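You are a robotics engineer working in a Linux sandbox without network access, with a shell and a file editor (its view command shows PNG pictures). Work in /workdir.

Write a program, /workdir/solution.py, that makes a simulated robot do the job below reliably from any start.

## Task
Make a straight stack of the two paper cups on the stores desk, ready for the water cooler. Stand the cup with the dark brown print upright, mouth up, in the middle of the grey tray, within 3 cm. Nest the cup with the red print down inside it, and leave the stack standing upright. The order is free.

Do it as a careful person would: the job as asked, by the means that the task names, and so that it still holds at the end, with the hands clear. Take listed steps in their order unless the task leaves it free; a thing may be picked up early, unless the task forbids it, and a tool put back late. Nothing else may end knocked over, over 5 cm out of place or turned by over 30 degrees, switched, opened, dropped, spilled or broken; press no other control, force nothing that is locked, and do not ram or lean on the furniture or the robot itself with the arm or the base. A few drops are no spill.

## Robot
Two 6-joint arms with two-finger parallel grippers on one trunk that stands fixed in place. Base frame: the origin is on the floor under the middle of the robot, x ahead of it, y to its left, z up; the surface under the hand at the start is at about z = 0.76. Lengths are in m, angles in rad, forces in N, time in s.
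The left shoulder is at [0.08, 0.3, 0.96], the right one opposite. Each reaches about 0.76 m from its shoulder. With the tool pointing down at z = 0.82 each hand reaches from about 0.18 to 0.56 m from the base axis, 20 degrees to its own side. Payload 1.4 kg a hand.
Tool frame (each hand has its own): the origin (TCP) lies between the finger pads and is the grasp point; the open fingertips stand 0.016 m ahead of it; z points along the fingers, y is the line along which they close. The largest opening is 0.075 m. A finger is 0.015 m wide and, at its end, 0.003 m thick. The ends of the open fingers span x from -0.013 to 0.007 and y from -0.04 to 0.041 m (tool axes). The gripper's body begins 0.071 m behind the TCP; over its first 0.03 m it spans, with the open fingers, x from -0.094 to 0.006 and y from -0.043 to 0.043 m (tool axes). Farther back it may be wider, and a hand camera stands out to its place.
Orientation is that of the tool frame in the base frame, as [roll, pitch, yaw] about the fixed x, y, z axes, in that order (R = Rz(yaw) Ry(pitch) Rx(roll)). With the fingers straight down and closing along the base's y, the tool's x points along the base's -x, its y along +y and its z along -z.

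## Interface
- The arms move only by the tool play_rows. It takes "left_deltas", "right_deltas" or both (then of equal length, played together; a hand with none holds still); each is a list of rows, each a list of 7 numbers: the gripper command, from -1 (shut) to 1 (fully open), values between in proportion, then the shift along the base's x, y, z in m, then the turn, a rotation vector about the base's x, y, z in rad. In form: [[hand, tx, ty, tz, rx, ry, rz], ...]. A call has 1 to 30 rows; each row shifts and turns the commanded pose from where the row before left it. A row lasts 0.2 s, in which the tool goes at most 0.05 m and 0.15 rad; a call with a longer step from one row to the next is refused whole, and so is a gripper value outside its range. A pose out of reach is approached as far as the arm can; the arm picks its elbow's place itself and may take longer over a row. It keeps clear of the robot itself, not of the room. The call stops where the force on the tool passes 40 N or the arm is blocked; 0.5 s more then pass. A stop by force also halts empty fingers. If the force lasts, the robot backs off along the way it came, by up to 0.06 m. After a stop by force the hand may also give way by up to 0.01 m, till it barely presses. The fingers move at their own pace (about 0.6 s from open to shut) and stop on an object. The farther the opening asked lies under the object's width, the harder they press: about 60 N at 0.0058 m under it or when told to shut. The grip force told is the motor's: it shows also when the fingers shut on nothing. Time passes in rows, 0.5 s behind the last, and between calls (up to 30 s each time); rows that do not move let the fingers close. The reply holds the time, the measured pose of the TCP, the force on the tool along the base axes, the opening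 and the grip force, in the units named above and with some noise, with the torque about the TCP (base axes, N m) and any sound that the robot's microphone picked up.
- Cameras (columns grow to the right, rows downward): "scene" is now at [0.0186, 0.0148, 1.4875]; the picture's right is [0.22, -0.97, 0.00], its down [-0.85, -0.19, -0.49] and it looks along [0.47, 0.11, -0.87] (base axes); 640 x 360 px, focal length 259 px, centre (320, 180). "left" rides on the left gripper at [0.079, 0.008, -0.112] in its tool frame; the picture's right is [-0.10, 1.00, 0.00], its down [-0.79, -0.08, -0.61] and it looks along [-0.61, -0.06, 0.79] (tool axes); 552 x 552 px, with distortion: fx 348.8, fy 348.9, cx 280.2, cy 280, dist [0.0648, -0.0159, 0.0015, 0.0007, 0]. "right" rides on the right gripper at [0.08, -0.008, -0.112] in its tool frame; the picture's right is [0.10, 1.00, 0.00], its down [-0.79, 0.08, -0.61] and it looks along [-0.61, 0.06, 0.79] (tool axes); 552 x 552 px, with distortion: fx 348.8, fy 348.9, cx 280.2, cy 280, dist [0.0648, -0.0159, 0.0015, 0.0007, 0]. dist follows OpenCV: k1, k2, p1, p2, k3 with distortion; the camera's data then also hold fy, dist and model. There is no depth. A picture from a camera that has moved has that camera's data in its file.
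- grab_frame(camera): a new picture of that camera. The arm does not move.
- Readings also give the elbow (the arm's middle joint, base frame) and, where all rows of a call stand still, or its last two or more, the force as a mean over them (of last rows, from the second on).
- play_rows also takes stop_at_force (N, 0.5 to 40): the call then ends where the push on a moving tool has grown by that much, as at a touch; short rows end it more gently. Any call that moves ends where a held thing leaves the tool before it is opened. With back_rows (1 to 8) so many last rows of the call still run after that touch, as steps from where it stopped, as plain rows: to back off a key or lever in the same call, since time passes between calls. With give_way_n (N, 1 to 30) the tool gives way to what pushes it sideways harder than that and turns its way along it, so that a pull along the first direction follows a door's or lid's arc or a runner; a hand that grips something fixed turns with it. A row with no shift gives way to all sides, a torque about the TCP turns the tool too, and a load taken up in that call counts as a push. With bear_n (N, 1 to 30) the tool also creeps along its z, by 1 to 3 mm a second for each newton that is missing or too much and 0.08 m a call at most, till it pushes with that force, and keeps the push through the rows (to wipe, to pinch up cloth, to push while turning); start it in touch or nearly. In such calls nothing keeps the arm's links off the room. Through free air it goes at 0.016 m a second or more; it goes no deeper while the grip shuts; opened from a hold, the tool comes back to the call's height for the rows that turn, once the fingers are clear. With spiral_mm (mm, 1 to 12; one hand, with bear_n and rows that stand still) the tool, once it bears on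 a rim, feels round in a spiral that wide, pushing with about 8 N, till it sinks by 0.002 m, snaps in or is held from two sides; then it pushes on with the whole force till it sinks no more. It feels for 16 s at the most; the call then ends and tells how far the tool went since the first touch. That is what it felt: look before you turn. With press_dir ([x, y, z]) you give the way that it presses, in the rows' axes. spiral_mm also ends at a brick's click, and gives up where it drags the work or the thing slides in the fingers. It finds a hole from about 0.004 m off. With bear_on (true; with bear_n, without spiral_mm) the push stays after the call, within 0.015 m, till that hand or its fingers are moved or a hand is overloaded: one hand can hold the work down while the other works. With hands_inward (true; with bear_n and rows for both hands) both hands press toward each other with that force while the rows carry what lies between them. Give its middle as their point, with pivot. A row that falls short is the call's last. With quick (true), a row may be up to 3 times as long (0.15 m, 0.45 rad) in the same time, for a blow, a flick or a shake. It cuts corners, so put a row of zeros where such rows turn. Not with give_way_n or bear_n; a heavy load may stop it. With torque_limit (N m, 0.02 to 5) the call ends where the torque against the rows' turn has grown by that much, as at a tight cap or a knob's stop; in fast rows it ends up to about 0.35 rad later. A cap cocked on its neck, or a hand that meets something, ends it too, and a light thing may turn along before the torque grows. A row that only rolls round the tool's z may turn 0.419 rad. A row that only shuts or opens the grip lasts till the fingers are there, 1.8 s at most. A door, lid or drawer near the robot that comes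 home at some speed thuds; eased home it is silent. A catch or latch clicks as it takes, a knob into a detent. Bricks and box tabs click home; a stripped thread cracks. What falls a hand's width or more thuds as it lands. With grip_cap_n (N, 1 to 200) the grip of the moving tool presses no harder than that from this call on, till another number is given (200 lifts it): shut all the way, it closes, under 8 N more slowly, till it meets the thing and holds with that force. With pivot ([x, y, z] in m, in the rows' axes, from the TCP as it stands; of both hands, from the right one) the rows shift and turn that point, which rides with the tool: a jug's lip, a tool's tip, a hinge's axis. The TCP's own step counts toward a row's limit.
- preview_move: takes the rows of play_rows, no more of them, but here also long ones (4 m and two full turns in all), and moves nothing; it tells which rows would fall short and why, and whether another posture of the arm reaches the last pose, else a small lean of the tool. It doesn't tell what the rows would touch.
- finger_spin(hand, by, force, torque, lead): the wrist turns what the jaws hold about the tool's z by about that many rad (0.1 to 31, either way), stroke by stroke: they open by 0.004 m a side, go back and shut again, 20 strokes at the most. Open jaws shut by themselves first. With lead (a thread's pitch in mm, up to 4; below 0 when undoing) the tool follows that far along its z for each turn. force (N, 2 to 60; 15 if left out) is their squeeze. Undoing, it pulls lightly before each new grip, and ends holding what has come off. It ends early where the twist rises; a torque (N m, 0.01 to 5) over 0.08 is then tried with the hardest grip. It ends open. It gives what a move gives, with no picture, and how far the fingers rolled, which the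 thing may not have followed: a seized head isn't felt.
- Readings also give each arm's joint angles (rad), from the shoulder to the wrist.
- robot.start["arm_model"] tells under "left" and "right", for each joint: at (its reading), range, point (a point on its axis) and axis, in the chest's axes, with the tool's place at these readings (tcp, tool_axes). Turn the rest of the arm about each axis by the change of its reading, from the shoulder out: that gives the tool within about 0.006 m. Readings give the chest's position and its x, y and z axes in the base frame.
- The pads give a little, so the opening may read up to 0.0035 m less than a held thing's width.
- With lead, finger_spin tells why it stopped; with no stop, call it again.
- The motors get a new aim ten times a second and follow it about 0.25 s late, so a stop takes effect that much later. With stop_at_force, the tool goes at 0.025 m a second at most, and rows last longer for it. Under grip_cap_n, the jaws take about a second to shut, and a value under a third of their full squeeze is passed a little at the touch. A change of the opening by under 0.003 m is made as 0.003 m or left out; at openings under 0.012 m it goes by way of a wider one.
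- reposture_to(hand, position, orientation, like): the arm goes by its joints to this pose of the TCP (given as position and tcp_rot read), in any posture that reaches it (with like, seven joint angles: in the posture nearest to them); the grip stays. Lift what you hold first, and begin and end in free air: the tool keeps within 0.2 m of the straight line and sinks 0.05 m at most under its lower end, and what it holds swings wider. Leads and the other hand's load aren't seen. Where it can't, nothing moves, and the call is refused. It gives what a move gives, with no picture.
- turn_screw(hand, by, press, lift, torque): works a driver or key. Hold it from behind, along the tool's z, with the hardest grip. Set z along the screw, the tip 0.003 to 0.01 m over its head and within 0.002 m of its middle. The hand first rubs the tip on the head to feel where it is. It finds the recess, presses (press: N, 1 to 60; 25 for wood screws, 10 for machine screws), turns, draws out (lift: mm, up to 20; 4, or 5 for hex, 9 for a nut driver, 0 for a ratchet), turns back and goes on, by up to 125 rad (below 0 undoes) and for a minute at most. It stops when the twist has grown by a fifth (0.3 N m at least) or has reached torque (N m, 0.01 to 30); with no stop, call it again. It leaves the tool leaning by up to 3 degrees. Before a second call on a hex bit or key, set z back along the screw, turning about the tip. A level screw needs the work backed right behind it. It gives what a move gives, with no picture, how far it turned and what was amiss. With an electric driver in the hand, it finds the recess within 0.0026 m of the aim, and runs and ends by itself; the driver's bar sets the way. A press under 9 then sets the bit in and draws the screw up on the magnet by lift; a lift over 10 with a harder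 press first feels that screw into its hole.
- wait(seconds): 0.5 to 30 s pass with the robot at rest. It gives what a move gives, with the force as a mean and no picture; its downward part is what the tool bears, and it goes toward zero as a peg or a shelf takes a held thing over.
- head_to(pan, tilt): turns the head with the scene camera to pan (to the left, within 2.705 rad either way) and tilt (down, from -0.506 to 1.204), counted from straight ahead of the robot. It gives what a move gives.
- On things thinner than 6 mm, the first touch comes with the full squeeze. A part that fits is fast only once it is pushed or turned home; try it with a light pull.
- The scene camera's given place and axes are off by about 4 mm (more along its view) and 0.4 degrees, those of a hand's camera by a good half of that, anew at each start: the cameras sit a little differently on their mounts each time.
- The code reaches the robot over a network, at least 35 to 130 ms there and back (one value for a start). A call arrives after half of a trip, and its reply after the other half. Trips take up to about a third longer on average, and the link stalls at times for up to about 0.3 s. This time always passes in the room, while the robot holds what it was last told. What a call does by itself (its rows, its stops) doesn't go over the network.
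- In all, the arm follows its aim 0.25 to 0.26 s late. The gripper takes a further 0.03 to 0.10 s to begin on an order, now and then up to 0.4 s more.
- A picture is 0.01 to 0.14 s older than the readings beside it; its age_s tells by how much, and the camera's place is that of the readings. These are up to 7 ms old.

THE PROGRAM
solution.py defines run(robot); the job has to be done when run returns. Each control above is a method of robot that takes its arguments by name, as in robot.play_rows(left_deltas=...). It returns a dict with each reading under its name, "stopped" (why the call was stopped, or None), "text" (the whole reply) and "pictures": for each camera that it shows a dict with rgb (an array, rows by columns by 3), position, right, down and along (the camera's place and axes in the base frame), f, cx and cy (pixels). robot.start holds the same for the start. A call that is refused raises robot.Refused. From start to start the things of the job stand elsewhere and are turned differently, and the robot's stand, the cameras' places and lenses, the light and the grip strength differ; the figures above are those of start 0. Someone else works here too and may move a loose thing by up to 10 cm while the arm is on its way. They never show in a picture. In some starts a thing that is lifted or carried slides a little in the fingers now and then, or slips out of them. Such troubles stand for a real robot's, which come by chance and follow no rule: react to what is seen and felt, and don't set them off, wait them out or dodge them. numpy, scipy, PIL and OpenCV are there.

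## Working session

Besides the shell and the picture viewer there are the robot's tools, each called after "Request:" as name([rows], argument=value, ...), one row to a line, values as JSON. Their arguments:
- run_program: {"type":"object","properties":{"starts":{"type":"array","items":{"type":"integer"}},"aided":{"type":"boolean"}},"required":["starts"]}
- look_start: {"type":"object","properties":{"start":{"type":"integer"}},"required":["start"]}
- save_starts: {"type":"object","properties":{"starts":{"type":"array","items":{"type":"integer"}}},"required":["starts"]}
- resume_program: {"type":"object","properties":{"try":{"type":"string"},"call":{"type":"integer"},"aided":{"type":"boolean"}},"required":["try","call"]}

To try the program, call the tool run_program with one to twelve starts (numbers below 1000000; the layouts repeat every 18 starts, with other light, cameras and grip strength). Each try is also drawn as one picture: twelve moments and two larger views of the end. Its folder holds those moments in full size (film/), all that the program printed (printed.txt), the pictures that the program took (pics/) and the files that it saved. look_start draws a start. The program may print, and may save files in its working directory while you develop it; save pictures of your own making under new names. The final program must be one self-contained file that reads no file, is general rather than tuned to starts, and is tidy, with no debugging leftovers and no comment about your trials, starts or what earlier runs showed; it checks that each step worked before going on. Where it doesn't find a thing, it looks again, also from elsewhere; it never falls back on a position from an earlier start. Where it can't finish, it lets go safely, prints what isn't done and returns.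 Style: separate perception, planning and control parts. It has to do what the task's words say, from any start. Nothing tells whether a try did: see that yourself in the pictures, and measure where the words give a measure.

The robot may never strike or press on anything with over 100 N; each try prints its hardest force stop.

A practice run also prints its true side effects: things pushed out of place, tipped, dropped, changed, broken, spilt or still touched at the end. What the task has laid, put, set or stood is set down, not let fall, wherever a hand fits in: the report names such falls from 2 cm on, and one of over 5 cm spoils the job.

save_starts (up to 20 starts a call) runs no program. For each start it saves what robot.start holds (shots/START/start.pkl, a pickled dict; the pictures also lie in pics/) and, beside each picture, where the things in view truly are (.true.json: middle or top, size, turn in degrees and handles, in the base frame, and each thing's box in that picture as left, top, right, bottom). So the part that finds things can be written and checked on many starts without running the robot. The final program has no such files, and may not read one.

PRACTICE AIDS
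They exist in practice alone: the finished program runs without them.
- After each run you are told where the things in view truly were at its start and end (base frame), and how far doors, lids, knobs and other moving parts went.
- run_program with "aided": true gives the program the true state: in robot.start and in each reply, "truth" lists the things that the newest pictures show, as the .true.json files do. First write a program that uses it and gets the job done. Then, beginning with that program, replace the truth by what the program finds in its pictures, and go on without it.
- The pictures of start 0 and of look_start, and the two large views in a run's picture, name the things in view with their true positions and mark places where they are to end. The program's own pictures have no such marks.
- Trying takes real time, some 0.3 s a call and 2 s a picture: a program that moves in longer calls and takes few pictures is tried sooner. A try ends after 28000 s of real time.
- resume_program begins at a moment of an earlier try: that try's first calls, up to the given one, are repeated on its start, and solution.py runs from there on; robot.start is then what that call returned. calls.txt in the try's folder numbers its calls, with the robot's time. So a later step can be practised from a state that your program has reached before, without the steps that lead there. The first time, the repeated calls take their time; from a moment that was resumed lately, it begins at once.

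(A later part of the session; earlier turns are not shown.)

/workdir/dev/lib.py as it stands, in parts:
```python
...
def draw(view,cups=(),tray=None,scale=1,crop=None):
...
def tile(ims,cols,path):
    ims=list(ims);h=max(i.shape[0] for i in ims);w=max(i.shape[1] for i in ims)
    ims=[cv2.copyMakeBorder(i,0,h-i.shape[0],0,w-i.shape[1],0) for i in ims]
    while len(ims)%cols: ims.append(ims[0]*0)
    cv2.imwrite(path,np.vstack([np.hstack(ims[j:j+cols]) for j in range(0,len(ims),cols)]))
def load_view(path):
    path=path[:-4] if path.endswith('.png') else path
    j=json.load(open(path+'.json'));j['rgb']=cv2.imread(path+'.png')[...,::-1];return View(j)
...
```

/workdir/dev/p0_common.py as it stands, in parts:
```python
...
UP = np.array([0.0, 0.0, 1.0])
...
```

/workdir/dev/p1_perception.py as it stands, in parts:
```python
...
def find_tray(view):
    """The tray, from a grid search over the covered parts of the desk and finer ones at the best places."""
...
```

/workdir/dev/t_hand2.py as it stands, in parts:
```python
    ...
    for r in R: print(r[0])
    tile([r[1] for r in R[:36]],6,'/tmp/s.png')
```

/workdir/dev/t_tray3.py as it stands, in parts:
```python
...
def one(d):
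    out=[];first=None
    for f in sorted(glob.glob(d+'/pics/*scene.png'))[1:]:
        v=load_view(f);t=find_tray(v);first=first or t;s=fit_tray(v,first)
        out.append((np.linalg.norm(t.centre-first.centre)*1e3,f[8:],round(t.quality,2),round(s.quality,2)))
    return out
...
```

Request:
run_program(starts=[312,313,314,315,316,317,318,319,320,321,322,323])

```text
start 312: the program ran to its end; ended at 115 s after 71 calls; force stops 0; side effects: none; picture: runs/015_start312/film.png
truly, at the start (base frame, m): paper cup middle [0.339, 0.124, 0.816], turned -23.0 degrees; count parts tray top [0.554, 0.076, 0.764], turned -146.0 degrees; paper cup middle [0.367, -0.248, 0.816], turned -49.0 degrees; ink pad middle [0.535, 0.35, 0.766], turned -90.0 degrees; stores desk cards drawer middle [0.449, 0.212, 0.647], slid to 0.0 (shut 0.0, open 0.288); count sheet middle [0.535, -0.4, 0.76], its own corners [[0.421, -0.341, 0.76], [0.441, -0.488, 0.76], [0.649, -0.459, 0.76], [0.629, -0.312, 0.761]], 100% lying open; parts tray middle [0.554, 0.076, 0.785], turned -146.0 degrees; received stamp middle [0.715, 0.28, 0.795], turned -90.0 degrees; stores desk pens drawer middle [0.449, -0.508, 0.647], slid to 0.0 (shut 0.0, open 0.288); issued stamp middle [0.715, 0.4, 0.795], turned -90.0 degrees; pen middle [0.665, -0.2, 0.765], turned -70.0 degrees
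truly, at the end (base frame, m): paper cup middle [0.553, 0.073, 0.82], turned -19.0 degrees; paper cup middle [0.553, 0.073, 0.849], turned -43.0 degrees; stores desk pens drawer middle [0.449, -0.508, 0.647], slid to 0.0 (shut 0.0, open 0.288); count sheet middle [0.535, -0.4, 0.76], its own corners [[0.421, -0.341, 0.76], [0.441, -0.488, 0.76], [0.649, -0.459, 0.76], [0.629, -0.312, 0.761]], 100% lying open
truly, parts that move: stores desk cards drawer slides from 0 (shut) to 288 (open) mm: 0 at the start, 0 to 0 on the way, 0 at the end; stores desk pens drawer slides from 0 (shut) to 288 (open) mm: 0 at the start, 0 to 0 on the way, 0 at the end
Done: the stack stands 3 mm from the middle of the tray, the red rim 28 mm above the brown one.

start 313: the program ran to its end; ended at 122 s after 65 calls; force stops 0; side effects: none; picture: runs/015_start313/film.png
truly, at the start (base frame, m): paper cup middle [0.502, 0.163, 0.816], turned 47.0 degrees; count parts tray top [0.571, -0.024, 0.764], turned 20.0 degrees; paper cup middle [0.39, -0.203, 0.816], turned 7.0 degrees; pen middle [0.521, -0.334, 0.765], turned -115.0 degrees; marker pen middle [0.401, -0.54, 0.769], turned -145.0 degrees; count sheet middle [0.166, -0.378, 0.76], its own corners [[0.127, -0.256, 0.76], [0.038, -0.374, 0.76], [0.206, -0.501, 0.76], [0.295, -0.382, 0.761]], 100% lying open; stores desk cards drawer middle [0.538, 0.115, 0.647], slid to 0.0 (shut 0.0, open 0.288); parts tray middle [0.571, -0.024, 0.785], turned 20.0 degrees; ink pad middle [0.697, 0.152, 0.766], turned -135.0 degrees
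truly, at the end (base frame, m): paper cup middle [0.572, -0.021, 0.82], turned 35.0 degrees; paper cup middle [0.572, -0.021, 0.848], turned 4.0 degrees; clipboard middle [-0.025, -0.612, 0.769], turned -145.0 degrees; count sheet middle [0.166, -0.378, 0.76], its own corners [[0.127, -0.256, 0.76], [0.038, -0.374, 0.76], [0.206, -0.501, 0.76], [0.295, -0.382, 0.761]], 100% lying open; marker pen middle [0.401, -0.54, 0.769], turned -145.0 degrees
truly, parts that move: stores desk cards drawer slides from 0 (shut) to 288 (open) mm: 0 at the start, 0 to 0 on the way, 0 at the end
Looking again, since the cup is not where it was.
Done: the stack stands 3 mm from the middle of the tray, the red rim 28 mm above the brown one.

start 314: the simulator could not run this start; take another

start 315: the program ran to its end; ended at 96 s after 60 calls; force stops 0; side effects: none; picture: runs/015_start315/film.png
truly, at the start (base frame, m): paper cup middle [0.448, 0.219, 0.816], turned -114.0 degrees; count parts tray top [0.394, 0.018, 0.764], turned 105.0 degrees; paper cup middle [0.329, -0.179, 0.816], turned -59.0 degrees; count sheet middle [0.485, -0.35, 0.76], its own corners [[0.371, -0.291, 0.76], [0.391, -0.438, 0.76], [0.599, -0.409, 0.76], [0.579, -0.262, 0.761]], 100% lying open; ink pad middle [0.485, 0.4, 0.766], turned -90.0 degrees; stores desk cards drawer middle [0.399, 0.262, 0.647], slid to 0.0 (shut 0.0, open 0.288); stores desk pens drawer middle [0.399, -0.458, 0.647], slid to 0.0 (shut 0.0, open 0.288); received stamp middle [0.665, 0.33, 0.795], turned -90.0 degrees; pen middle [0.624, -0.15, 0.765], turned -70.0 degrees; parts tray middle [0.394, 0.018, 0.785], turned 105.0 degrees; marker pen middle [0.684, -0.38, 0.769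], turned -100.0 degrees; clipboard middle [0.515, -0.65, 0.769], turned -100.0 degrees
truly, at the end (base frame, m): paper cup middle [0.398, 0.014, 0.82], turned -104.0 degrees; count parts tray top [0.394, 0.018, 0.764], turned 104.0 degrees; paper cup middle [0.398, 0.014, 0.851], turned -66.0 degrees; ink pad middle [0.485, 0.4, 0.766], turned -90.0 degrees; clipboard middle [0.515, -0.65, 0.769], turned -100.0 degrees; stores desk pens drawer middle [0.399, -0.458, 0.647], slid to 0.0 (shut 0.0, open 0.288); count sheet middle [0.485, -0.35, 0.76], its own corners [[0.371, -0.291, 0.76], [0.391, -0.438, 0.76], [0.599, -0.409, 0.76], [0.579, -0.262, 0.761]], 100% lying open
truly, parts that move: stores desk cards drawer slides from 0 (shut) to 288 (open) mm: 0 at the start, 0 to 0 on the way, 0 at the end; stores desk pens drawer slides from 0 (shut) to 288 (open) mm: 0 at the start, 0 to 0 on the way, 0 at the end
Done: the stack stands 7 mm from the middle of the tray, the red rim 30 mm above the brown one.

start 316: the program ran to its end; ended at 97 s after 61 calls; force stops 0; side effects: none; picture: runs/015_start316/film.png
truly, at the start (base frame, m): paper cup middle [0.486, 0.016, 0.816], turned -62.0 degrees; count parts tray top [0.46, -0.289, 0.764], turned 115.0 degrees; paper cup middle [0.268, -0.404, 0.816], turned 95.0 degrees; parts tray middle [0.46, -0.289, 0.785], turned 115.0 degrees; pen middle [0.396, -0.537, 0.765], turned -115.0 degrees; stores desk cards drawer middle [0.503, -0.062, 0.647], slid to 0.0 (shut 0.0, open 0.288); received stamp middle [0.739, -0.202, 0.795], turned -135.0 degrees; count sheet middle [0.131, -0.555, 0.76], its own corners [[0.091, -0.433, 0.76], [0.002, -0.551, 0.76], [0.17, -0.677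, 0.76], [0.259, -0.559, 0.761]], 100% lying open; ink pad middle [0.661, -0.025, 0.766], turned -135.0 degrees
truly, at the end (base frame, m): paper cup middle [0.458, -0.288, 0.82], turned -72.0 degrees; paper cup middle [0.459, -0.288, 0.849], turned 115.0 degrees; count sheet middle [0.131, -0.555, 0.76], its own corners [[0.091, -0.433, 0.76], [0.002, -0.551, 0.76], [0.17, -0.677, 0.76], [0.259, -0.559, 0.761]], 100% lying open; marker pen middle [0.276, -0.742, 0.769], turned -145.0 degrees; pen middle [0.396, -0.537, 0.765], turned -115.0 degrees; right safety gear cupboard door middle [0.358, 0.906, 0.92], turned to 0.0 degrees (shut 0.0, open 105.0); clipboard middle [-0.06, -0.788, 0.769], turned -145.0 degrees
truly, parts that move: stores desk cards drawer slides from 0 (shut) to 288 (open) mm: 0 at the start, 0 to 0 on the way, 0 at the end; right safety gear cupboard door turns from 0 (shut) to 105 (open) degrees: 0 at the start, 0 to 0 on the way, 0 at the end; stores desk pens drawer slides from 0 (shut) to 288 (open) mm: 0 at the start, 0 to 0 on the way, 0 at the end
Done: the stack stands 1 mm from the middle of the tray, the red rim 28 mm above the brown one.

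start 317: the program ran to its end; ended at 104 s after 57 calls; force stops 0; side effects: none; picture: runs/015_start317/film.png
truly, at the start (base frame, m): paper cup middle [0.285, 0.185, 0.816], turned -70.0 degrees; count parts tray top [0.537, 0.126, 0.764], turned 177.0 degrees; paper cup middle [0.518, -0.177, 0.816], turned -154.0 degrees; count sheet middle [0.485, -0.35, 0.76], its own corners [[0.371, -0.291, 0.76], [0.391, -0.438, 0.76], [0.599, -0.409, 0.76], [0.579, -0.262, 0.761]], 100% lying open; ink pad middle [0.485, 0.4, 0.766], turned -90.0 degrees; stores desk cards drawer middle [0.399, 0.262, 0.647], slid to 0.0 (shut 0.0, open 0.288); parts tray middle [0.537, 0.126, 0.785], turned 177.0 degrees; stores desk pens drawer middle [0.399, -0.458, 0.647], slid to 0.0 (shut 0.0, open 0.288); received stamp middle [0.665, 0.33, 0.795], turned -90.0 degrees; pen middle [0.641, -0.15, 0.765], turned -70.0 degrees; marker pen middle [0.701, -0.38, 0.769], turned -100.0 degrees; clipboard middle [0.515, -0.65, 0.769], turned -100.0 degrees
truly, at the end (base frame, m): paper cup middle [0.537, 0.126, 0.82], turned -55.0 degrees; count parts tray top [0.537, 0.126, 0.764], turned 177.0 degrees; paper cup middle [0.537, 0.126, 0.848], turned -135.0 degrees; paper cup top [0.537, 0.126, 0.769], turned -55.0 degrees; ink pad middle [0.485, 0.4, 0.766], turned -90.0 degrees; clipboard middle [0.515, -0.65, 0.769], turned -100.0 degrees; stores desk pens drawer middle [0.399, -0.458, 0.647], slid to 0.0 (shut 0.0, open 0.288); count sheet middle [0.485, -0.35, 0.76], its own corners [[0.371, -0.291, 0.76], [0.391, -0.438, 0.76], [0.599, -0.409, 0.76], [0.579, -0.262, 0.761]], 100% lying open
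truly, parts that move: stores desk cards drawer slides from 0 (shut) to 288 (open) mm: 0 at the start, 0 to 0 on the way, 0 at the end; stores desk pens drawer slides from 0 (shut) to 288 (open) mm: 0 at the start, 0 to 0 on the way, 0 at the end
Done: the stack stands 1 mm from the middle of the tray, the red rim 28 mm above the brown one.

start 318: the program ran to its end; ended at 105 s after 65 calls; force stops 0; side effects: none; picture: runs/015_start318/film.png
truly, at the start (base frame, m): paper cup middle [0.514, 0.269, 0.816], turned 57.0 degrees; count parts tray top [0.532, 0.046, 0.764], turned 13.0 degrees; paper cup middle [0.486, -0.113, 0.816], turned -162.0 degrees; count sheet middle [0.485, -0.35, 0.76], its own corners [[0.371, -0.291, 0.76], [0.391, -0.438, 0.76], [0.599, -0.409, 0.76], [0.579, -0.262, 0.761]], 100% lying open; ink pad middle [0.485, 0.4, 0.766], turned -90.0 degrees; stores desk cards drawer middle [0.399, 0.262, 0.647], slid to 0.0 (shut 0.0, open 0.288); stores desk pens drawer middle [0.399, -0.458, 0.647], slid to 0.0 (shut 0.0, open 0.288); received stamp middle [0.665, 0.33, 0.795], turned -90.0 degrees; parts tray middle [0.532, 0.046, 0.785], turned 13.0 degrees; pen middle [0.733, -0.15, 0.765], turned -70.0 degrees; clipboard middle [0.515, -0.65, 0.769], turned -100.0 degrees; marker pen middle [0.793, -0.38, 0.769], turned -100.0 degrees
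truly, at the end (base frame, m): paper cup middle [0.533, 0.048, 0.82], turned 58.0 degrees; paper cup middle [0.533, 0.048, 0.849], turned -169.0 degrees; clipboard middle [0.515, -0.65, 0.769], turned -100.0 degrees; ink pad middle [0.485, 0.4, 0.766], turned -90.0 degrees; stores desk pens drawer middle [0.399, -0.458, 0.647], slid to 0.0 (shut 0.0, open 0.288)
truly, parts that move: stores desk cards drawer slides from 0 (shut) to 288 (open) mm: 0 at the start, 0 to 0 on the way, 0 at the end; stores desk pens drawer slides from 0 (shut) to 288 (open) mm: 0 at the start, 0 to 0 on the way, 0 at the end
Done: the stack stands 4 mm from the middle of the tray, the red rim 28 mm above the brown one.

start 319: the program ran to its end; ended at 94 s after 65 calls; force stops 0; side effects: none; picture: runs/015_start319/film.png
truly, at the start (base frame, m): paper cup middle [0.528, -0.031, 0.816], turned 73.0 degrees; count parts tray top [0.426, -0.271, 0.764], turned -16.0 degrees; parts tray middle [0.426, -0.271, 0.785], turned -16.0 degrees; pen middle [0.484, -0.584, 0.765], turned -115.0 degrees; stores desk cards drawer middle [0.538, -0.097, 0.647], slid to 0.0 (shut 0.0, open 0.288); count sheet middle [0.166, -0.59, 0.76], its own corners [[0.127, -0.468, 0.76], [0.038, -0.586, 0.76], [0.206, -0.713, 0.76], [0.295, -0.595, 0.761]], 100% lying open; received stamp middle [0.774, -0.237, 0.795], turned -135.0 degrees; ink pad middle [0.697, -0.06, 0.766], turned -135.0 degrees
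truly, at the end (base frame, m): paper cup middle [0.424, -0.267, 0.82], turned 61.0 degrees; paper cup middle [0.424, -0.267, 0.848], turned 85.0 degrees; count sheet middle [0.166, -0.59, 0.76], its own corners [[0.127, -0.468, 0.76], [0.038, -0.586, 0.76], [0.206, -0.713, 0.76], [0.295, -0.595, 0.761]], 100% lying open; marker pen middle [0.363, -0.789, 0.769], turned -145.0 degrees; right safety gear cupboard door middle [0.393, 0.871, 0.92], turned to 0.0 degrees (shut 0.0, open 105.0); pen middle [0.484, -0.584, 0.765], turned -115.0 degrees; clipboard middle [-0.025, -0.824, 0.769], turned -145.0 degrees; parts tray middle [0.426, -0.271, 0.785], turned -17.0 degrees
truly, parts that move: stores desk cards drawer slides from 0 (shut) to 288 (open) mm: 0 at the start, 0 to 0 on the way, 0 at the end; right safety gear cupboard door turns from 0 (shut) to 105 (open) degrees: 0 at the start, 0 to 0 on the way, 0 at the end; stores desk pens drawer slides from 0 (shut) to 288 (open) mm: 0 at the start, 0 to 0 on the way, 0 at the end
Done: the stack stands 4 mm from the middle of the tray, the red rim 26 mm above the brown one.

start 320: the program ran to its end; ended at 98 s after 64 calls; force stops 0; side effects: none; picture: runs/015_start320/film.png
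truly, at the start (base frame, m): paper cup middle [0.576, 0.274, 0.816], turned -91.0 degrees; count parts tray top [0.429, 0.179, 0.764], turned -91.0 degrees; paper cup middle [0.446, -0.039, 0.816], turned -119.0 degrees; paper cup top [0.576, 0.274, 0.765], turned -91.0 degrees; count sheet middle [0.485, -0.35, 0.76], its own corners [[0.371, -0.291, 0.76], [0.391, -0.438, 0.76], [0.599, -0.409, 0.76], [0.579, -0.262, 0.761]], 100% lying open; parts tray middle [0.429, 0.179, 0.785], turned -91.0 degrees; ink pad middle [0.485, 0.4, 0.766], turned -90.0 degrees; stores desk cards drawer middle [0.399, 0.262, 0.647], slid to 0.0 (shut 0.0, open 0.288); stores desk pens drawer middle [0.399, -0.458, 0.647], slid to 0.0 (shut 0.0, open 0.288); received stamp middle [0.665, 0.33, 0.795], turned -90.0 degrees; marker pen middle [0.765, -0.297, 0.769], turned -100.0 degrees; clipboard middle [0.515, -0.65, 0.769], turned -100.0 degrees; pen middle [0.705, -0.067, 0.765], turned -70.0 degrees
truly, at the end (base frame, m): paper cup middle [0.427, 0.179, 0.82], turned -89.0 degrees; paper cup middle [0.427, 0.179, 0.851], turned -104.0 degrees; clipboard middle [0.515, -0.65, 0.769], turned -100.0 degrees; ink pad middle [0.485, 0.4, 0.766], turned -90.0 degrees; stores desk pens drawer middle [0.399, -0.458, 0.647], slid to 0.0 (shut 0.0, open 0.288); count sheet middle [0.485, -0.35, 0.76], its own corners [[0.371, -0.291, 0.76], [0.391, -0.438, 0.76], [0.599, -0.409, 0.76], [0.579, -0.262, 0.761]], 100% lying open
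truly, parts that move: stores desk cards drawer slides from 0 (shut) to 288 (open) mm: 0 at the start, 0 to 0 on the way, 0 at the end; stores desk pens drawer slides from 0 (shut) to 288 (open) mm: 0 at the start, 0 to 0 on the way, 0 at the end
Done: the stack stands 1 mm from the middle of the tray, the red rim 30 mm above the brown one.

start 321: the program ran to its end; ended at 92 s after 55 calls; force stops 0; side effects: none; picture: runs/015_start321/film.png
truly, at the start (base frame, m): paper cup middle [0.352, 0.185, 0.816], turned -166.0 degrees; count parts tray top [0.343, 0.014, 0.764], turned -7.0 degrees; paper cup middle [0.294, -0.201, 0.816], turned -66.0 degrees; count sheet middle [0.435, -0.35, 0.76], its own corners [[0.321, -0.291, 0.76], [0.341, -0.438, 0.76], [0.549, -0.409, 0.76], [0.529, -0.262, 0.761]], 100% lying open; ink pad middle [0.435, 0.4, 0.766], turned -90.0 degrees; received stamp middle [0.615, 0.33, 0.795], turned -90.0 degrees; pen middle [0.582, -0.15, 0.765], turned -70.0 degrees; marker pen middle [0.642, -0.38, 0.769], turned -100.0 degrees; parts tray middle [0.343, 0.014, 0.785], turned -7.0 degrees; clipboard middle [0.465, -0.65, 0.769], turned -100.0 degrees
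truly, at the end (base frame, m): paper cup middle [0.346, 0.017, 0.82], turned -178.0 degrees; count parts tray top [0.343, 0.014, 0.764], turned -7.0 degrees; paper cup middle [0.346, 0.017, 0.848], turned -69.0 degrees; paper cup top [0.346, 0.017, 0.769], turned -178.0 degrees; ink pad middle [0.435, 0.4, 0.766], turned -90.0 degrees; clipboard middle [0.465, -0.65, 0.769], turned -100.0 degrees; count sheet middle [0.435, -0.35, 0.76], its own corners [[0.321, -0.291, 0.76], [0.341, -0.438, 0.76], [0.549, -0.409, 0.76], [0.529, -0.262, 0.761]], 100% lying open
Done: the stack stands 4 mm from the middle of the tray, the red rim 28 mm above the brown one.

start 322: the program ran to its end; ended at 105 s after 66 calls; force stops 0; side effects: none; picture: runs/015_start322/film.png
truly, at the start (base frame, m): paper cup middle [0.454, 0.259, 0.816], turned -137.0 degrees; count parts tray top [0.46, 0.055, 0.764], turned 2.0 degrees; paper cup middle [0.384, -0.102, 0.816], turned 120.0 degrees; count sheet middle [0.485, -0.35, 0.76], its own corners [[0.371, -0.291, 0.76], [0.391, -0.438, 0.76], [0.599, -0.409, 0.76], [0.579, -0.262, 0.761]], 100% lying open; ink pad middle [0.485, 0.4, 0.766], turned -90.0 degrees; stores desk cards drawer middle [0.399, 0.262, 0.647], slid to 0.0 (shut 0.0, open 0.288); stores desk pens drawer middle [0.399, -0.458, 0.647], slid to 0.0 (shut 0.0, open 0.288); parts tray middle [0.46, 0.055, 0.785], turned 2.0 degrees; received stamp middle [0.665, 0.33, 0.795], turned -90.0 degrees; clipboard middle [0.515, -0.65, 0.769], turned -100.0 degrees; issued stamp middle [0.665, 0.45, 0.795], turned -90.0 degrees; pen middle [0.751, -0.15, 0.765], turned -70.0 degrees; marker pen middle [0.811, -0.38, 0.769], turned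 -100.0 degrees
truly, at the end (base frame, m): paper cup middle [0.458, 0.051, 0.82], turned -145.0 degrees; paper cup middle [0.458, 0.051, 0.849], turned 113.0 degrees; ink pad middle [0.485, 0.4, 0.766], turned -90.0 degrees; clipboard middle [0.515, -0.65, 0.769], turned -100.0 degrees; stores desk pens drawer middle [0.399, -0.458, 0.647], slid to 0.0 (shut 0.0, open 0.288); count sheet middle [0.485, -0.35, 0.76], its own corners [[0.371, -0.291, 0.76], [0.391, -0.438, 0.76], [0.599, -0.409, 0.76], [0.579, -0.262, 0.761]], 100% lying open
truly, parts that move: stores desk cards drawer slides from 0 (shut) to 288 (open) mm: 0 at the start, 0 to 0 on the way, 0 at the end; stores desk pens drawer slides from 0 (shut) to 288 (open) mm: 0 at the start, 0 to 0 on the way, 0 at the end
Done: the stack stands 5 mm from the middle of the tray, the red rim 28 mm above the brown one.

start 323: the program ran to its end; ended at 123 s after 78 calls; force stops 0; side effects: none; picture: runs/015_start323/film.png
truly, at the start (base frame, m): paper cup middle [0.442, 0.29, 0.816], turned -139.0 degrees; count parts tray top [0.296, 0.05, 0.764], turned 99.0 degrees; paper cup middle [0.455, -0.137, 0.816], turned 2.0 degrees; count sheet middle [0.435, -0.3, 0.76], its own corners [[0.321, -0.241, 0.76], [0.341, -0.388, 0.76], [0.549, -0.359, 0.76], [0.529, -0.212, 0.761]], 100% lying open; ink pad middle [0.435, 0.45, 0.766], turned -90.0 degrees; marker pen middle [0.667, -0.33, 0.769], turned -100.0 degrees; pen middle [0.607, -0.1, 0.765], turned -70.0 degrees; clipboard middle [0.465, -0.6, 0.769], turned -100.0 degrees; parts tray middle [0.296, 0.05, 0.785], turned 99.0 degrees; issued stamp middle [0.615, 0.5, 0.795], turned -90.0 degrees; received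 stamp middle [0.615, 0.38, 0.795], turned -90.0 degrees
truly, at the end (base frame, m): paper cup middle [0.297, 0.049, 0.82], turned -127.0 degrees; count parts tray top [0.296, 0.05, 0.764], turned 99.0 degrees; paper cup middle [0.297, 0.048, 0.848], turned 2.0 degrees; paper cup top [0.297, 0.049, 0.769], turned -127.0 degrees; clipboard middle [0.465, -0.6, 0.769], turned -100.0 degrees; ink pad middle [0.435, 0.45, 0.766], turned -90.0 degrees; count sheet middle [0.435, -0.3, 0.76], its own corners [[0.321, -0.241, 0.76], [0.341, -0.388, 0.76], [0.549, -0.359, 0.76], [0.529, -0.212, 0.761]], 100% lying open
Looking again, since the cup is not where it was.
Done: the stack stands 2 mm from the middle of the tray, the red rim 28 mm above the brown one.
```

Request:
run_program(starts=[324,325,326,327,328,329,330,331,333,334,335,336])

```text
start 324: the program ran to its end; ended at 97 s after 60 calls; force stops 0; side effects: none; picture: runs/016_start324/film.png
truly, at the start (base frame, m): paper cup middle [0.371, 0.194, 0.816], turned -123.0 degrees; count parts tray top [0.4, -0.016, 0.764], turned 162.0 degrees; paper cup middle [0.563, -0.193, 0.816], turned 68.0 degrees; count sheet middle [0.485, -0.35, 0.76], its own corners [[0.371, -0.291, 0.76], [0.391, -0.438, 0.76], [0.599, -0.409, 0.76], [0.579, -0.262, 0.761]], 100% lying open; ink pad middle [0.485, 0.4, 0.766], turned -90.0 degrees; stores desk cards drawer middle [0.399, 0.262, 0.647], slid to 0.0 (shut 0.0, open 0.288); stores desk pens drawer middle [0.399, -0.458, 0.647], slid to 0.0 (shut 0.0, open 0.288); received stamp middle [0.665, 0.33, 0.795], turned -90.0 degrees; parts tray middle [0.4, -0.016, 0.785], turned 162.0 degrees; pen middle [0.705, -0.206, 0.765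], turned -70.0 degrees; clipboard middle [0.515, -0.65, 0.769], turned -100.0 degrees; marker pen middle [0.765, -0.436, 0.769], turned -100.0 degrees
truly, at the end (base frame, m): paper cup middle [0.409, -0.016, 0.82], turned -111.0 degrees; count parts tray top [0.4, -0.016, 0.764], turned 162.0 degrees; paper cup middle [0.409, -0.016, 0.849], turned 50.0 degrees; paper cup top [0.409, -0.016, 0.769], turned -111.0 degrees; ink pad middle [0.485, 0.4, 0.766], turned -90.0 degrees; clipboard middle [0.515, -0.65, 0.769], turned -100.0 degrees; stores desk pens drawer middle [0.399, -0.458, 0.647], slid to 0.0 (shut 0.0, open 0.288)
truly, parts that move: stores desk cards drawer slides from 0 (shut) to 288 (open) mm: 0 at the start, 0 to 0 on the way, 0 at the end; stores desk pens drawer slides from 0 (shut) to 288 (open) mm: 0 at the start, 0 to 0 on the way, 0 at the end
Done: the stack stands 10 mm from the middle of the tray, the red rim 28 mm above the brown one.

start 325: the program ran to its end; ended at 106 s after 62 calls; force stops 0; side effects: none; picture: runs/016_start325/film.png
truly, at the start (base frame, m): paper cup middle [0.448, 0.23, 0.816], turned -26.0 degrees; count parts tray top [0.341, 0.026, 0.764], turned 176.0 degrees; paper cup middle [0.381, -0.182, 0.816], turned -110.0 degrees; count sheet middle [0.485, -0.35, 0.76], its own corners [[0.371, -0.291, 0.76], [0.391, -0.438, 0.76], [0.599, -0.409, 0.76], [0.579, -0.262, 0.761]], 100% lying open; ink pad middle [0.485, 0.4, 0.766], turned -90.0 degrees; stores desk cards drawer middle [0.399, 0.262, 0.647], slid to 0.0 (shut 0.0, open 0.288); pen middle [0.589, -0.15, 0.765], turned -70.0 degrees; stores desk pens drawer middle [0.399, -0.458, 0.647], slid to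 0.0 (shut 0.0, open 0.288); received stamp middle [0.665, 0.33, 0.795], turned -90.0 degrees; marker pen middle [0.649, -0.38, 0.769], turned -100.0 degrees; parts tray middle [0.341, 0.026, 0.785], turned 176.0 degrees; clipboard middle [0.515, -0.65, 0.769], turned -100.0 degrees
truly, at the end (base frame, m): paper cup middle [0.341, 0.025, 0.82], turned -10.0 degrees; count parts tray top [0.341, 0.026, 0.764], turned 176.0 degrees; paper cup middle [0.341, 0.025, 0.849], turned -115.0 degrees; paper cup top [0.341, 0.025, 0.769], turned -10.0 degrees; ink pad middle [0.485, 0.4, 0.766], turned -90.0 degrees; clipboard middle [0.515, -0.65, 0.769], turned -100.0 degrees; stores desk pens drawer middle [0.399, -0.458, 0.647], slid to 0.0 (shut 0.0, open 0.288)
truly, parts that move: stores desk cards drawer slides from 0 (shut) to 288 (open) mm: 0 at the start, 0 to 0 on the way, 0 at the end; stores desk pens drawer slides from 0 (shut) to 288 (open) mm: 0 at the start, 0 to 0 on the way, 0 at the end
Looking again, since the cup is not where it was.
Done: the stack stands 4 mm from the middle of the tray, the red rim 26 mm above the brown one.

start 326: the program ran to its end; ended at 99 s after 63 calls; force stops 0; side effects: none; picture: runs/016_start326/film.png
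truly, at the start (base frame, m): paper cup middle [0.508, 0.282, 0.816], turned 68.0 degrees; count parts tray top [0.656, -0.005, 0.764], turned -173.0 degrees; paper cup middle [0.516, -0.254, 0.816], turned -15.0 degrees; paper cup top [0.508, 0.282, 0.765], turned 68.0 degrees; count sheet middle [0.635, -0.4, 0.76], its own corners [[0.521, -0.341, 0.76], [0.541, -0.488, 0.76], [0.749, -0.459, 0.76], [0.729, -0.312, 0.761]], 100% lying open; stores desk pens drawer middle [0.549, -0.508, 0.647], slid to 0.0 (shut 0.0, open 0.288); parts tray middle [0.656, -0.005, 0.785], turned -173.0 degrees; ink pad middle [0.635, 0.35, 0.766], turned -90.0 degrees
truly, at the end (base frame, m): paper cup middle [0.663, -0.003, 0.82], turned 72.0 degrees; count parts tray top [0.656, -0.005, 0.764], turned -173.0 degrees; paper cup middle [0.663, -0.003, 0.849], turned -38.0 degrees
truly, parts that move: stores desk pens drawer slides from 0 (shut) to 288 (open) mm: 0 at the start, 0 to 0 on the way, 0 at the end; stores desk cards drawer slides from 0 (shut) to 288 (open) mm: 0 at the start, 0 to 0 on the way, 0 at the end
Done: the stack stands 8 mm from the middle of the tray, the red rim 30 mm above the brown one.

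start 327: the program ran to its end; ended at 106 s after 68 calls; force stops 0; side effects: none; picture: runs/016_start327/film.png
truly, at the start (base frame, m): paper cup middle [0.699, 0.211, 0.816], turned 54.0 degrees; count parts tray top [0.517, 0.102, 0.764], turned 177.0 degrees; paper cup middle [0.565, -0.169, 0.816], turned -107.0 degrees; paper cup top [0.699, 0.211, 0.765], turned 54.0 degrees; count sheet middle [0.535, -0.35, 0.76], its own corners [[0.421, -0.291, 0.76], [0.441, -0.438, 0.76], [0.649, -0.409, 0.76], [0.629, -0.262, 0.761]], 100% lying open; ink pad middle [0.535, 0.4, 0.766], turned -90.0 degrees; stores desk cards drawer middle [0.449, 0.262, 0.647], slid to 0.0 (shut 0.0, open 0.288); parts tray middle [0.517, 0.102, 0.785], turned 177.0 degrees; stores desk pens drawer middle [0.449, -0.458, 0.647], slid to 0.0 (shut 0.0, open 0.288); received stamp middle [0.715, 0.33, 0.795], turned -90.0 degrees; issued stamp middle [0.715, 0.45, 0.795], turned -90.0 degrees; clipboard middle [0.565, -0.65, 0.769], turned -100.0 degrees
truly, at the end (base frame, m): paper cup middle [0.523, 0.102, 0.82], turned 19.0 degrees; paper cup middle [0.523, 0.102, 0.848], turned -105.0 degrees
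truly, parts that move: stores desk cards drawer slides from 0 (shut) to 288 (open) mm: 0 at the start, 0 to 0 on the way, 0 at the end; stores desk pens drawer slides from 0 (shut) to 288 (open) mm: 0 at the start, 0 to 0 on the way, 0 at the end
Done: the stack stands 7 mm from the middle of the tray, the red rim 30 mm above the brown one.

start 328: the program ran to its end; ended at 103 s after 67 calls; force stops 0; side effects: none; picture: runs/016_start328/film.png
truly, at the start (base frame, m): paper cup middle [0.65, 0.155, 0.816], turned -118.0 degrees; count parts tray top [0.599, -0.065, 0.764], turned 144.0 degrees; paper cup middle [0.395, -0.153, 0.816], turned -164.0 degrees; ink pad middle [0.485, 0.35, 0.766], turned -90.0 degrees; count sheet middle [0.485, -0.4, 0.76], its own corners [[0.371, -0.341, 0.76], [0.391, -0.488, 0.76], [0.599, -0.459, 0.76], [0.579, -0.312, 0.761]], 100% lying open; stores desk cards drawer middle [0.399, 0.212, 0.647], slid to 0.0 (shut 0.0, open 0.288); received stamp middle [0.665, 0.28, 0.795], turned -90.0 degrees; issued stamp middle [0.665, 0.4, 0.795], turned -90.0 degrees; stores desk pens drawer middle [0.399, -0.508, 0.647], slid to 0.0 (shut 0.0, open 0.288); parts tray middle [0.599, -0.065, 0.785], turned 144.0 degrees; pen middle [0.773, -0.2, 0.765], turned -70.0 degrees; clipboard middle [0.515, -0.7, 0.769], turned -100.0 degrees
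truly, at the end (base frame, m): paper cup middle [0.602, -0.062, 0.82], turned -111.0 degrees; paper cup middle [0.602, -0.062, 0.848], turned 176.0 degrees; count sheet middle [0.485, -0.4, 0.76], its own corners [[0.371, -0.341, 0.76], [0.391, -0.488, 0.76], [0.599, -0.459, 0.76], [0.579, -0.312, 0.761]], 100% lying open; stores desk pens drawer middle [0.399, -0.508, 0.647], slid to 0.0 (shut 0.0, open 0.288); clipboard middle [0.515, -0.7, 0.769], turned -100.0 degrees
truly, parts that move: stores desk cards drawer slides from 0 (shut) to 288 (open) mm: 0 at the start, 0 to 0 on the way, 0 at the end; stores desk pens drawer slides from 0 (shut) to 288 (open) mm: 0 at the start, 0 to 0 on the way, 0 at the end
Done: the stack stands 5 mm from the middle of the tray, the red rim 28 mm above the brown one.

start 329: the program ran to its end; ended at 98 s after 62 calls; force stops 0; side effects: none; picture: runs/016_start329/film.png
truly, at the start (base frame, m): paper cup middle [0.341, 0.271, 0.816], turned -118.0 degrees; count parts tray top [0.5, 0.146, 0.764], turned 91.0 degrees; paper cup middle [0.356, -0.122, 0.816], turned 60.0 degrees; paper cup top [0.341, 0.271, 0.765], turned -118.0 degrees; count sheet middle [0.485, -0.35, 0.76], its own corners [[0.371, -0.291, 0.76], [0.391, -0.438, 0.76], [0.599, -0.409, 0.76], [0.579, -0.262, 0.761]], 100% lying open; ink pad middle [0.485, 0.4, 0.766], turned -90.0 degrees; parts tray middle [0.5, 0.146, 0.785], turned 91.0 degrees; stores desk cards drawer middle [0.399, 0.262, 0.647], slid to 0.0 (shut 0.0, open 0.288); received stamp middle [0.665, 0.33, 0.795], turned -90.0 degrees; stores desk pens drawer middle [0.399, -0.458, 0.647], slid to 0.0 (shut 0.0, open 0.288); marker pen middle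 [0.765, -0.318, 0.769], turned -100.0 degrees; pen middle [0.705, -0.088, 0.765], turned -70.0 degrees; clipboard middle [0.515, -0.65, 0.769], turned -100.0 degrees
truly, at the end (base frame, m): paper cup middle [0.499, 0.146, 0.82], turned -107.0 degrees; paper cup middle [0.499, 0.146, 0.85], turned 56.0 degrees; ink pad middle [0.485, 0.4, 0.766], turned -90.0 degrees; stores desk pens drawer middle [0.399, -0.458, 0.647], slid to 0.0 (shut 0.0, open 0.288); clipboard middle [0.515, -0.65, 0.769], turned -100.0 degrees; count sheet middle [0.485, -0.35, 0.76], its own corners [[0.371, -0.291, 0.76], [0.391, -0.438, 0.76], [0.599, -0.409, 0.76], [0.579, -0.262, 0.761]], 100% lying open
truly, parts that move: stores desk cards drawer slides from 0 (shut) to 288 (open) mm: 0 at the start, 0 to 0 on the way, 0 at the end; stores desk pens drawer slides from 0 (shut) to 288 (open) mm: 0 at the start, 0 to 0 on the way, 0 at the end
Done: the stack stands 0 mm from the middle of the tray, the red rim 32 mm above the brown one.

start 330: the program ran to its end; ended at 105 s after 64 calls; force stops 0; side effects: none; picture: runs/016_start330/film.png
truly, at the start (base frame, m): paper cup middle [0.339, 0.124, 0.816], turned -23.0 degrees; count parts tray top [0.554, 0.076, 0.764], turned -146.0 degrees; paper cup middle [0.367, -0.248, 0.816], turned -49.0 degrees; ink pad middle [0.535, 0.35, 0.766], turned -90.0 degrees; stores desk cards drawer middle [0.449, 0.212, 0.647], slid to 0.0 (shut 0.0, open 0.288); count sheet middle [0.535, -0.4, 0.76], its own corners [[0.421, -0.341, 0.76], [0.441, -0.488, 0.76], [0.649, -0.459, 0.76], [0.629, -0.312, 0.761]], 100% lying open; parts tray middle [0.554, 0.076, 0.785], turned -146.0 degrees;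 received stamp middle [0.715, 0.28, 0.795], turned -90.0 degrees; issued stamp middle [0.715, 0.4, 0.795], turned -90.0 degrees; stores desk pens drawer middle [0.449, -0.508, 0.647], slid to 0.0 (shut 0.0, open 0.288); pen middle [0.665, -0.2, 0.765], turned -70.0 degrees
truly, at the end (base frame, m): paper cup middle [0.551, 0.072, 0.82], turned -12.0 degrees; paper cup middle [0.551, 0.072, 0.849], turned -18.0 degrees; stores desk pens drawer middle [0.449, -0.508, 0.647], slid to 0.0 (shut 0.0, open 0.288); count sheet middle [0.535, -0.4, 0.76], its own corners [[0.421, -0.341, 0.76], [0.441, -0.488, 0.76], [0.649, -0.459, 0.76], [0.629, -0.312, 0.761]], 100% lying open
truly, parts that move: stores desk cards drawer slides from 0 (shut) to 288 (open) mm: 0 at the start, 0 to 0 on the way, 0 at the end; stores desk pens drawer slides from 0 (shut) to 288 (open) mm: 0 at the start, 0 to 0 on the way, 0 at the end
Done: the stack stands 4 mm from the middle of the tray, the red rim 28 mm above the brown one.

start 331: the program ran to its end; ended at 112 s after 69 calls; force stops 0; side effects: none; picture: runs/016_start331/film.png
truly, at the start (base frame, m): paper cup middle [0.502, 0.163, 0.816], turned 47.0 degrees; count parts tray top [0.571, -0.024, 0.764], turned 20.0 degrees; paper cup middle [0.39, -0.203, 0.816], turned 7.0 degrees; pen middle [0.521, -0.334, 0.765], turned -115.0 degrees; marker pen middle [0.401, -0.54, 0.769], turned -145.0 degrees; count sheet middle [0.166, -0.378, 0.76], its own corners [[0.127, -0.256, 0.76], [0.038, -0.374, 0.76], [0.206, -0.501, 0.76], [0.295, -0.382, 0.761]], 100% lying open; stores desk cards drawer middle [0.538, 0.115, 0.647], slid to 0.0 (shut 0.0, open 0.288); parts tray middle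 [0.571, -0.024, 0.785], turned 20.0 degrees; ink pad middle [0.697, 0.152, 0.766], turned -135.0 degrees
truly, at the end (base frame, m): paper cup middle [0.574, -0.022, 0.82], turned 62.0 degrees; paper cup middle [0.574, -0.022, 0.85], turned -6.0 degrees; clipboard middle [-0.025, -0.612, 0.769], turned -145.0 degrees; count sheet middle [0.166, -0.378, 0.76], its own corners [[0.127, -0.256, 0.76], [0.038, -0.374, 0.76], [0.206, -0.501, 0.76], [0.295, -0.382, 0.761]], 100% lying open; marker pen middle [0.401, -0.54, 0.769], turned -145.0 degrees
truly, parts that move: stores desk cards drawer slides from 0 (shut) to 288 (open) mm: 0 at the start, 0 to 0 on the way, 0 at the end
Looking again, since the cup is not where it was.
Done: the stack stands 4 mm from the middle of the tray, the red rim 30 mm above the brown one.

start 333: the program ran to its end; ended at 108 s after 65 calls; force stops 0; side effects: none; picture: runs/016_start333/film.png
truly, at the start (base frame, m): paper cup middle [0.448, 0.219, 0.816], turned -114.0 degrees; count parts tray top [0.394, 0.018, 0.764], turned 105.0 degrees; paper cup middle [0.329, -0.179, 0.816], turned -59.0 degrees; count sheet middle [0.485, -0.35, 0.76], its own corners [[0.371, -0.291, 0.76], [0.391, -0.438, 0.76], [0.599, -0.409, 0.76], [0.579, -0.262, 0.761]], 100% lying open; ink pad middle [0.485, 0.4, 0.766], turned -90.0 degrees; stores desk cards drawer middle [0.399, 0.262, 0.647], slid to 0.0 (shut 0.0, open 0.288); stores desk pens drawer middle [0.399, -0.458, 0.647], slid to 0.0 (shut 0.0, open 0.288); received stamp middle [0.665, 0.33, 0.795], turned -90.0 degrees; pen middle [0.624, -0.15, 0.765], turned -70.0 degrees; parts tray middle [0.394, 0.018, 0.785], turned 105.0 degrees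; marker pen middle [0.684, -0.38, 0.769], turned -100.0 degrees; clipboard middle [0.515, -0.65, 0.769], turned -100.0 degrees
truly, at the end (base frame, m): paper cup middle [0.397, 0.016, 0.82], turned -107.0 degrees; count parts tray top [0.394, 0.018, 0.764], turned 104.0 degrees; paper cup middle [0.397, 0.016, 0.85], turned -65.0 degrees; paper cup top [0.397, 0.016, 0.769], turned -107.0 degrees; ink pad middle [0.485, 0.4, 0.766], turned -90.0 degrees; clipboard middle [0.515, -0.65, 0.769], turned -100.0 degrees; stores desk pens drawer middle [0.399, -0.458, 0.647], slid to 0.0 (shut 0.0, open 0.288); count sheet middle [0.485, -0.35, 0.76], its own corners [[0.371, -0.291, 0.76], [0.391, -0.438, 0.76], [0.599, -0.409, 0.76], [0.579, -0.262, 0.761]], 100% lying open
truly, parts that move: stores desk cards drawer slides from 0 (shut) to 288 (open) mm: 0 at the start, 0 to 0 on the way, 0 at the end; stores desk pens drawer slides from 0 (shut) to 288 (open) mm: 0 at the start, 0 to 0 on the way, 0 at the end
Looking again, since the cup is not where it was.
Done: the stack stands 6 mm from the middle of the tray, the red rim 28 mm above the brown one.

start 334: the program ran to its end; ended at 100 s after 67 calls; force stops 0; side effects: none; picture: runs/016_start334/film.png
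truly, at the start (base frame, m): paper cup middle [0.486, 0.016, 0.816], turned -62.0 degrees; count parts tray top [0.46, -0.289, 0.764], turned 115.0 degrees; paper cup middle [0.268, -0.404, 0.816], turned 95.0 degrees; parts tray middle [0.46, -0.289, 0.785], turned 115.0 degrees; pen middle [0.396, -0.537, 0.765], turned -115.0 degrees; stores desk cards drawer middle [0.503, -0.062, 0.647], slid to 0.0 (shut 0.0, open 0.288); received stamp middle [0.739, -0.202, 0.795], turned -135.0 degrees; count sheet middle [0.131, -0.555, 0.76], its own corners [[0.091, -0.433, 0.76], [0.002, -0.551, 0.76], [0.17, -0.677, 0.76], [0.259, -0.559, 0.761]], 100% lying open; ink pad middle [0.661, -0.025, 0.766], turned -135.0 degrees
truly, at the end (base frame, m): paper cup middle [0.458, -0.291, 0.82], turned -52.0 degrees; paper cup middle [0.458, -0.291, 0.849], turned 108.0 degrees; count sheet middle [0.131, -0.555, 0.76], its own corners [[0.091, -0.433, 0.76], [0.002, -0.551, 0.76], [0.17, -0.677, 0.76], [0.259, -0.559, 0.761]], 100% lying open; marker pen middle [0.276, -0.742, 0.769], turned -145.0 degrees; pen middle [0.396, -0.537, 0.765], turned -115.0 degrees; right safety gear cupboard door middle [0.358, 0.906, 0.92], turned to 0.0 degrees (shut 0.0, open 105.0); clipboard middle [-0.06, -0.788, 0.769], turned -145.0 degrees
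truly, parts that move: stores desk cards drawer slides from 0 (shut) to 288 (open) mm: 0 at the start, 0 to 0 on the way, 0 at the end; right safety gear cupboard door turns from 0 (shut) to 105 (open) degrees: 0 at the start, 0 to 0 on the way, 0 at the end; stores desk pens drawer slides from 0 (shut) to 288 (open) mm: 0 at the start, 0 to 0 on the way, 0 at the end
Done: the stack stands 3 mm from the middle of the tray, the red rim 24 mm above the brown one.

start 335: the program ran to its end; ended at 100 s after 63 calls; force stops 0; side effects: none; picture: runs/016_start335/film.png
truly, at the start (base frame, m): paper cup middle [0.285, 0.185, 0.816], turned -70.0 degrees; count parts tray top [0.537, 0.126, 0.764], turned 177.0 degrees; paper cup middle [0.518, -0.177, 0.816], turned -154.0 degrees; count sheet middle [0.485, -0.35, 0.76], its own corners [[0.371, -0.291, 0.76], [0.391, -0.438, 0.76], [0.599, -0.409, 0.76], [0.579, -0.262, 0.761]], 100% lying open; ink pad middle [0.485, 0.4, 0.766], turned -90.0 degrees; stores desk cards drawer middle [0.399, 0.262, 0.647], slid to 0.0 (shut 0.0, open 0.288); parts tray middle [0.537, 0.126, 0.785], turned 177.0 degrees; stores desk pens drawer middle [0.399, -0.458, 0.647], slid to 0.0 (shut 0.0, open 0.288); received stamp middle [0.665, 0.33, 0.795], turned -90.0 degrees; pen middle [0.641, -0.15, 0.765], turned -70.0 degrees; marker pen middle [0.701, -0.38, 0.769], turned -100.0 degrees; clipboard middle [0.515, -0.65, 0.769], turned -100.0 degrees
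truly, at the end (base frame, m): paper cup middle [0.535, 0.125, 0.82], turned -55.0 degrees; paper cup middle [0.535, 0.125, 0.85], turned -147.0 degrees; ink pad middle [0.485, 0.4, 0.766], turned -90.0 degrees; stores desk pens drawer middle [0.399, -0.458, 0.647], slid to 0.0 (shut 0.0, open 0.288); clipboard middle [0.515, -0.65, 0.769], turned -100.0 degrees; count sheet middle [0.485, -0.35, 0.76], its own corners [[0.371, -0.291, 0.76], [0.391, -0.438, 0.76], [0.599, -0.409, 0.76], [0.579, -0.262, 0.761]], 100% lying open
truly, parts that move: stores desk cards drawer slides from 0 (shut) to 288 (open) mm: 0 at the start, 0 to 0 on the way, 0 at the end; stores desk pens drawer slides from 0 (shut) to 288 (open) mm: 0 at the start, 0 to 0 on the way, 0 at the end
Done: the stack stands 2 mm from the middle of the tray, the red rim 32 mm above the brown one.

start 336: the program ran to its end; ended at 99 s after 66 calls; force stops 0; side effects: none; picture: runs/016_start336/film.png
truly, at the start (base frame, m): paper cup middle [0.514, 0.269, 0.816], turned 57.0 degrees; count parts tray top [0.532, 0.046, 0.764], turned 13.0 degrees; paper cup middle [0.486, -0.113, 0.816], turned -162.0 degrees; count sheet middle [0.485, -0.35, 0.76], its own corners [[0.371, -0.291, 0.76], [0.391, -0.438, 0.76], [0.599, -0.409, 0.76], [0.579, -0.262, 0.761]], 100% lying open; ink pad middle [0.485, 0.4, 0.766], turned -90.0 degrees; stores desk cards drawer middle [0.399, 0.262, 0.647], slid to 0.0 (shut 0.0, open 0.288); stores desk pens drawer middle [0.399, -0.458, 0.647], slid to 0.0 (shut 0.0, open 0.288); received stamp middle [0.665, 0.33, 0.795], turned -90.0 degrees; parts tray middle [0.532, 0.046, 0.785], turned 13.0 degrees; pen middle [0.733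, -0.15, 0.765], turned -70.0 degrees; clipboard middle [0.515, -0.65, 0.769], turned -100.0 degrees; marker pen middle [0.793, -0.38, 0.769], turned -100.0 degrees
truly, at the end (base frame, m): paper cup middle [0.537, 0.049, 0.82], turned 70.0 degrees; paper cup middle [0.537, 0.049, 0.851], turned -151.0 degrees; clipboard middle [0.515, -0.65, 0.769], turned -100.0 degrees; stores desk pens drawer middle [0.399, -0.458, 0.647], slid to 0.0 (shut 0.0, open 0.288); ink pad middle [0.485, 0.4, 0.766], turned -90.0 degrees; count sheet middle [0.485, -0.35, 0.76], its own corners [[0.371, -0.291, 0.76], [0.391, -0.438, 0.76], [0.599, -0.409, 0.76], [0.579, -0.262, 0.761]], 100% lying open
truly, parts that move: stores desk cards drawer slides from 0 (shut) to 288 (open) mm: 0 at the start, 0 to 0 on the way, 0 at the end; stores desk pens drawer slides from 0 (shut) to 288 (open) mm: 0 at the start, 0 to 0 on the way, 0 at the end
Done: the stack stands 7 mm from the middle of the tray, the red rim 30 mm above the brown one.
```

```bash
cd /workdir/dev; cat > t_end.py <<'E'
from lib import *
ims=[]
for d in sorted(sum((glob.glob(p) for p in sys.argv[1:]),[])):
    fs=sorted(glob.glob(d+'/pics/*scene.png'))
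    if len(fs)<2: continue
    v=load_view(fs[-1]);t=find_tray(v)
    im=draw(v,scale=3,crop=(t.floor+0.07*UP,135)).copy()
    cv2.putText(im,d[-3:],(4,18),0,0.6,(0,255,255),2);ims.append(im)
tile(ims,6,'/tmp/s.png')
E
OMP_NUM_THREADS=1 python3 t_end.py '../runs/015_*' '../runs/016_*'
```

```text
(no output)
```

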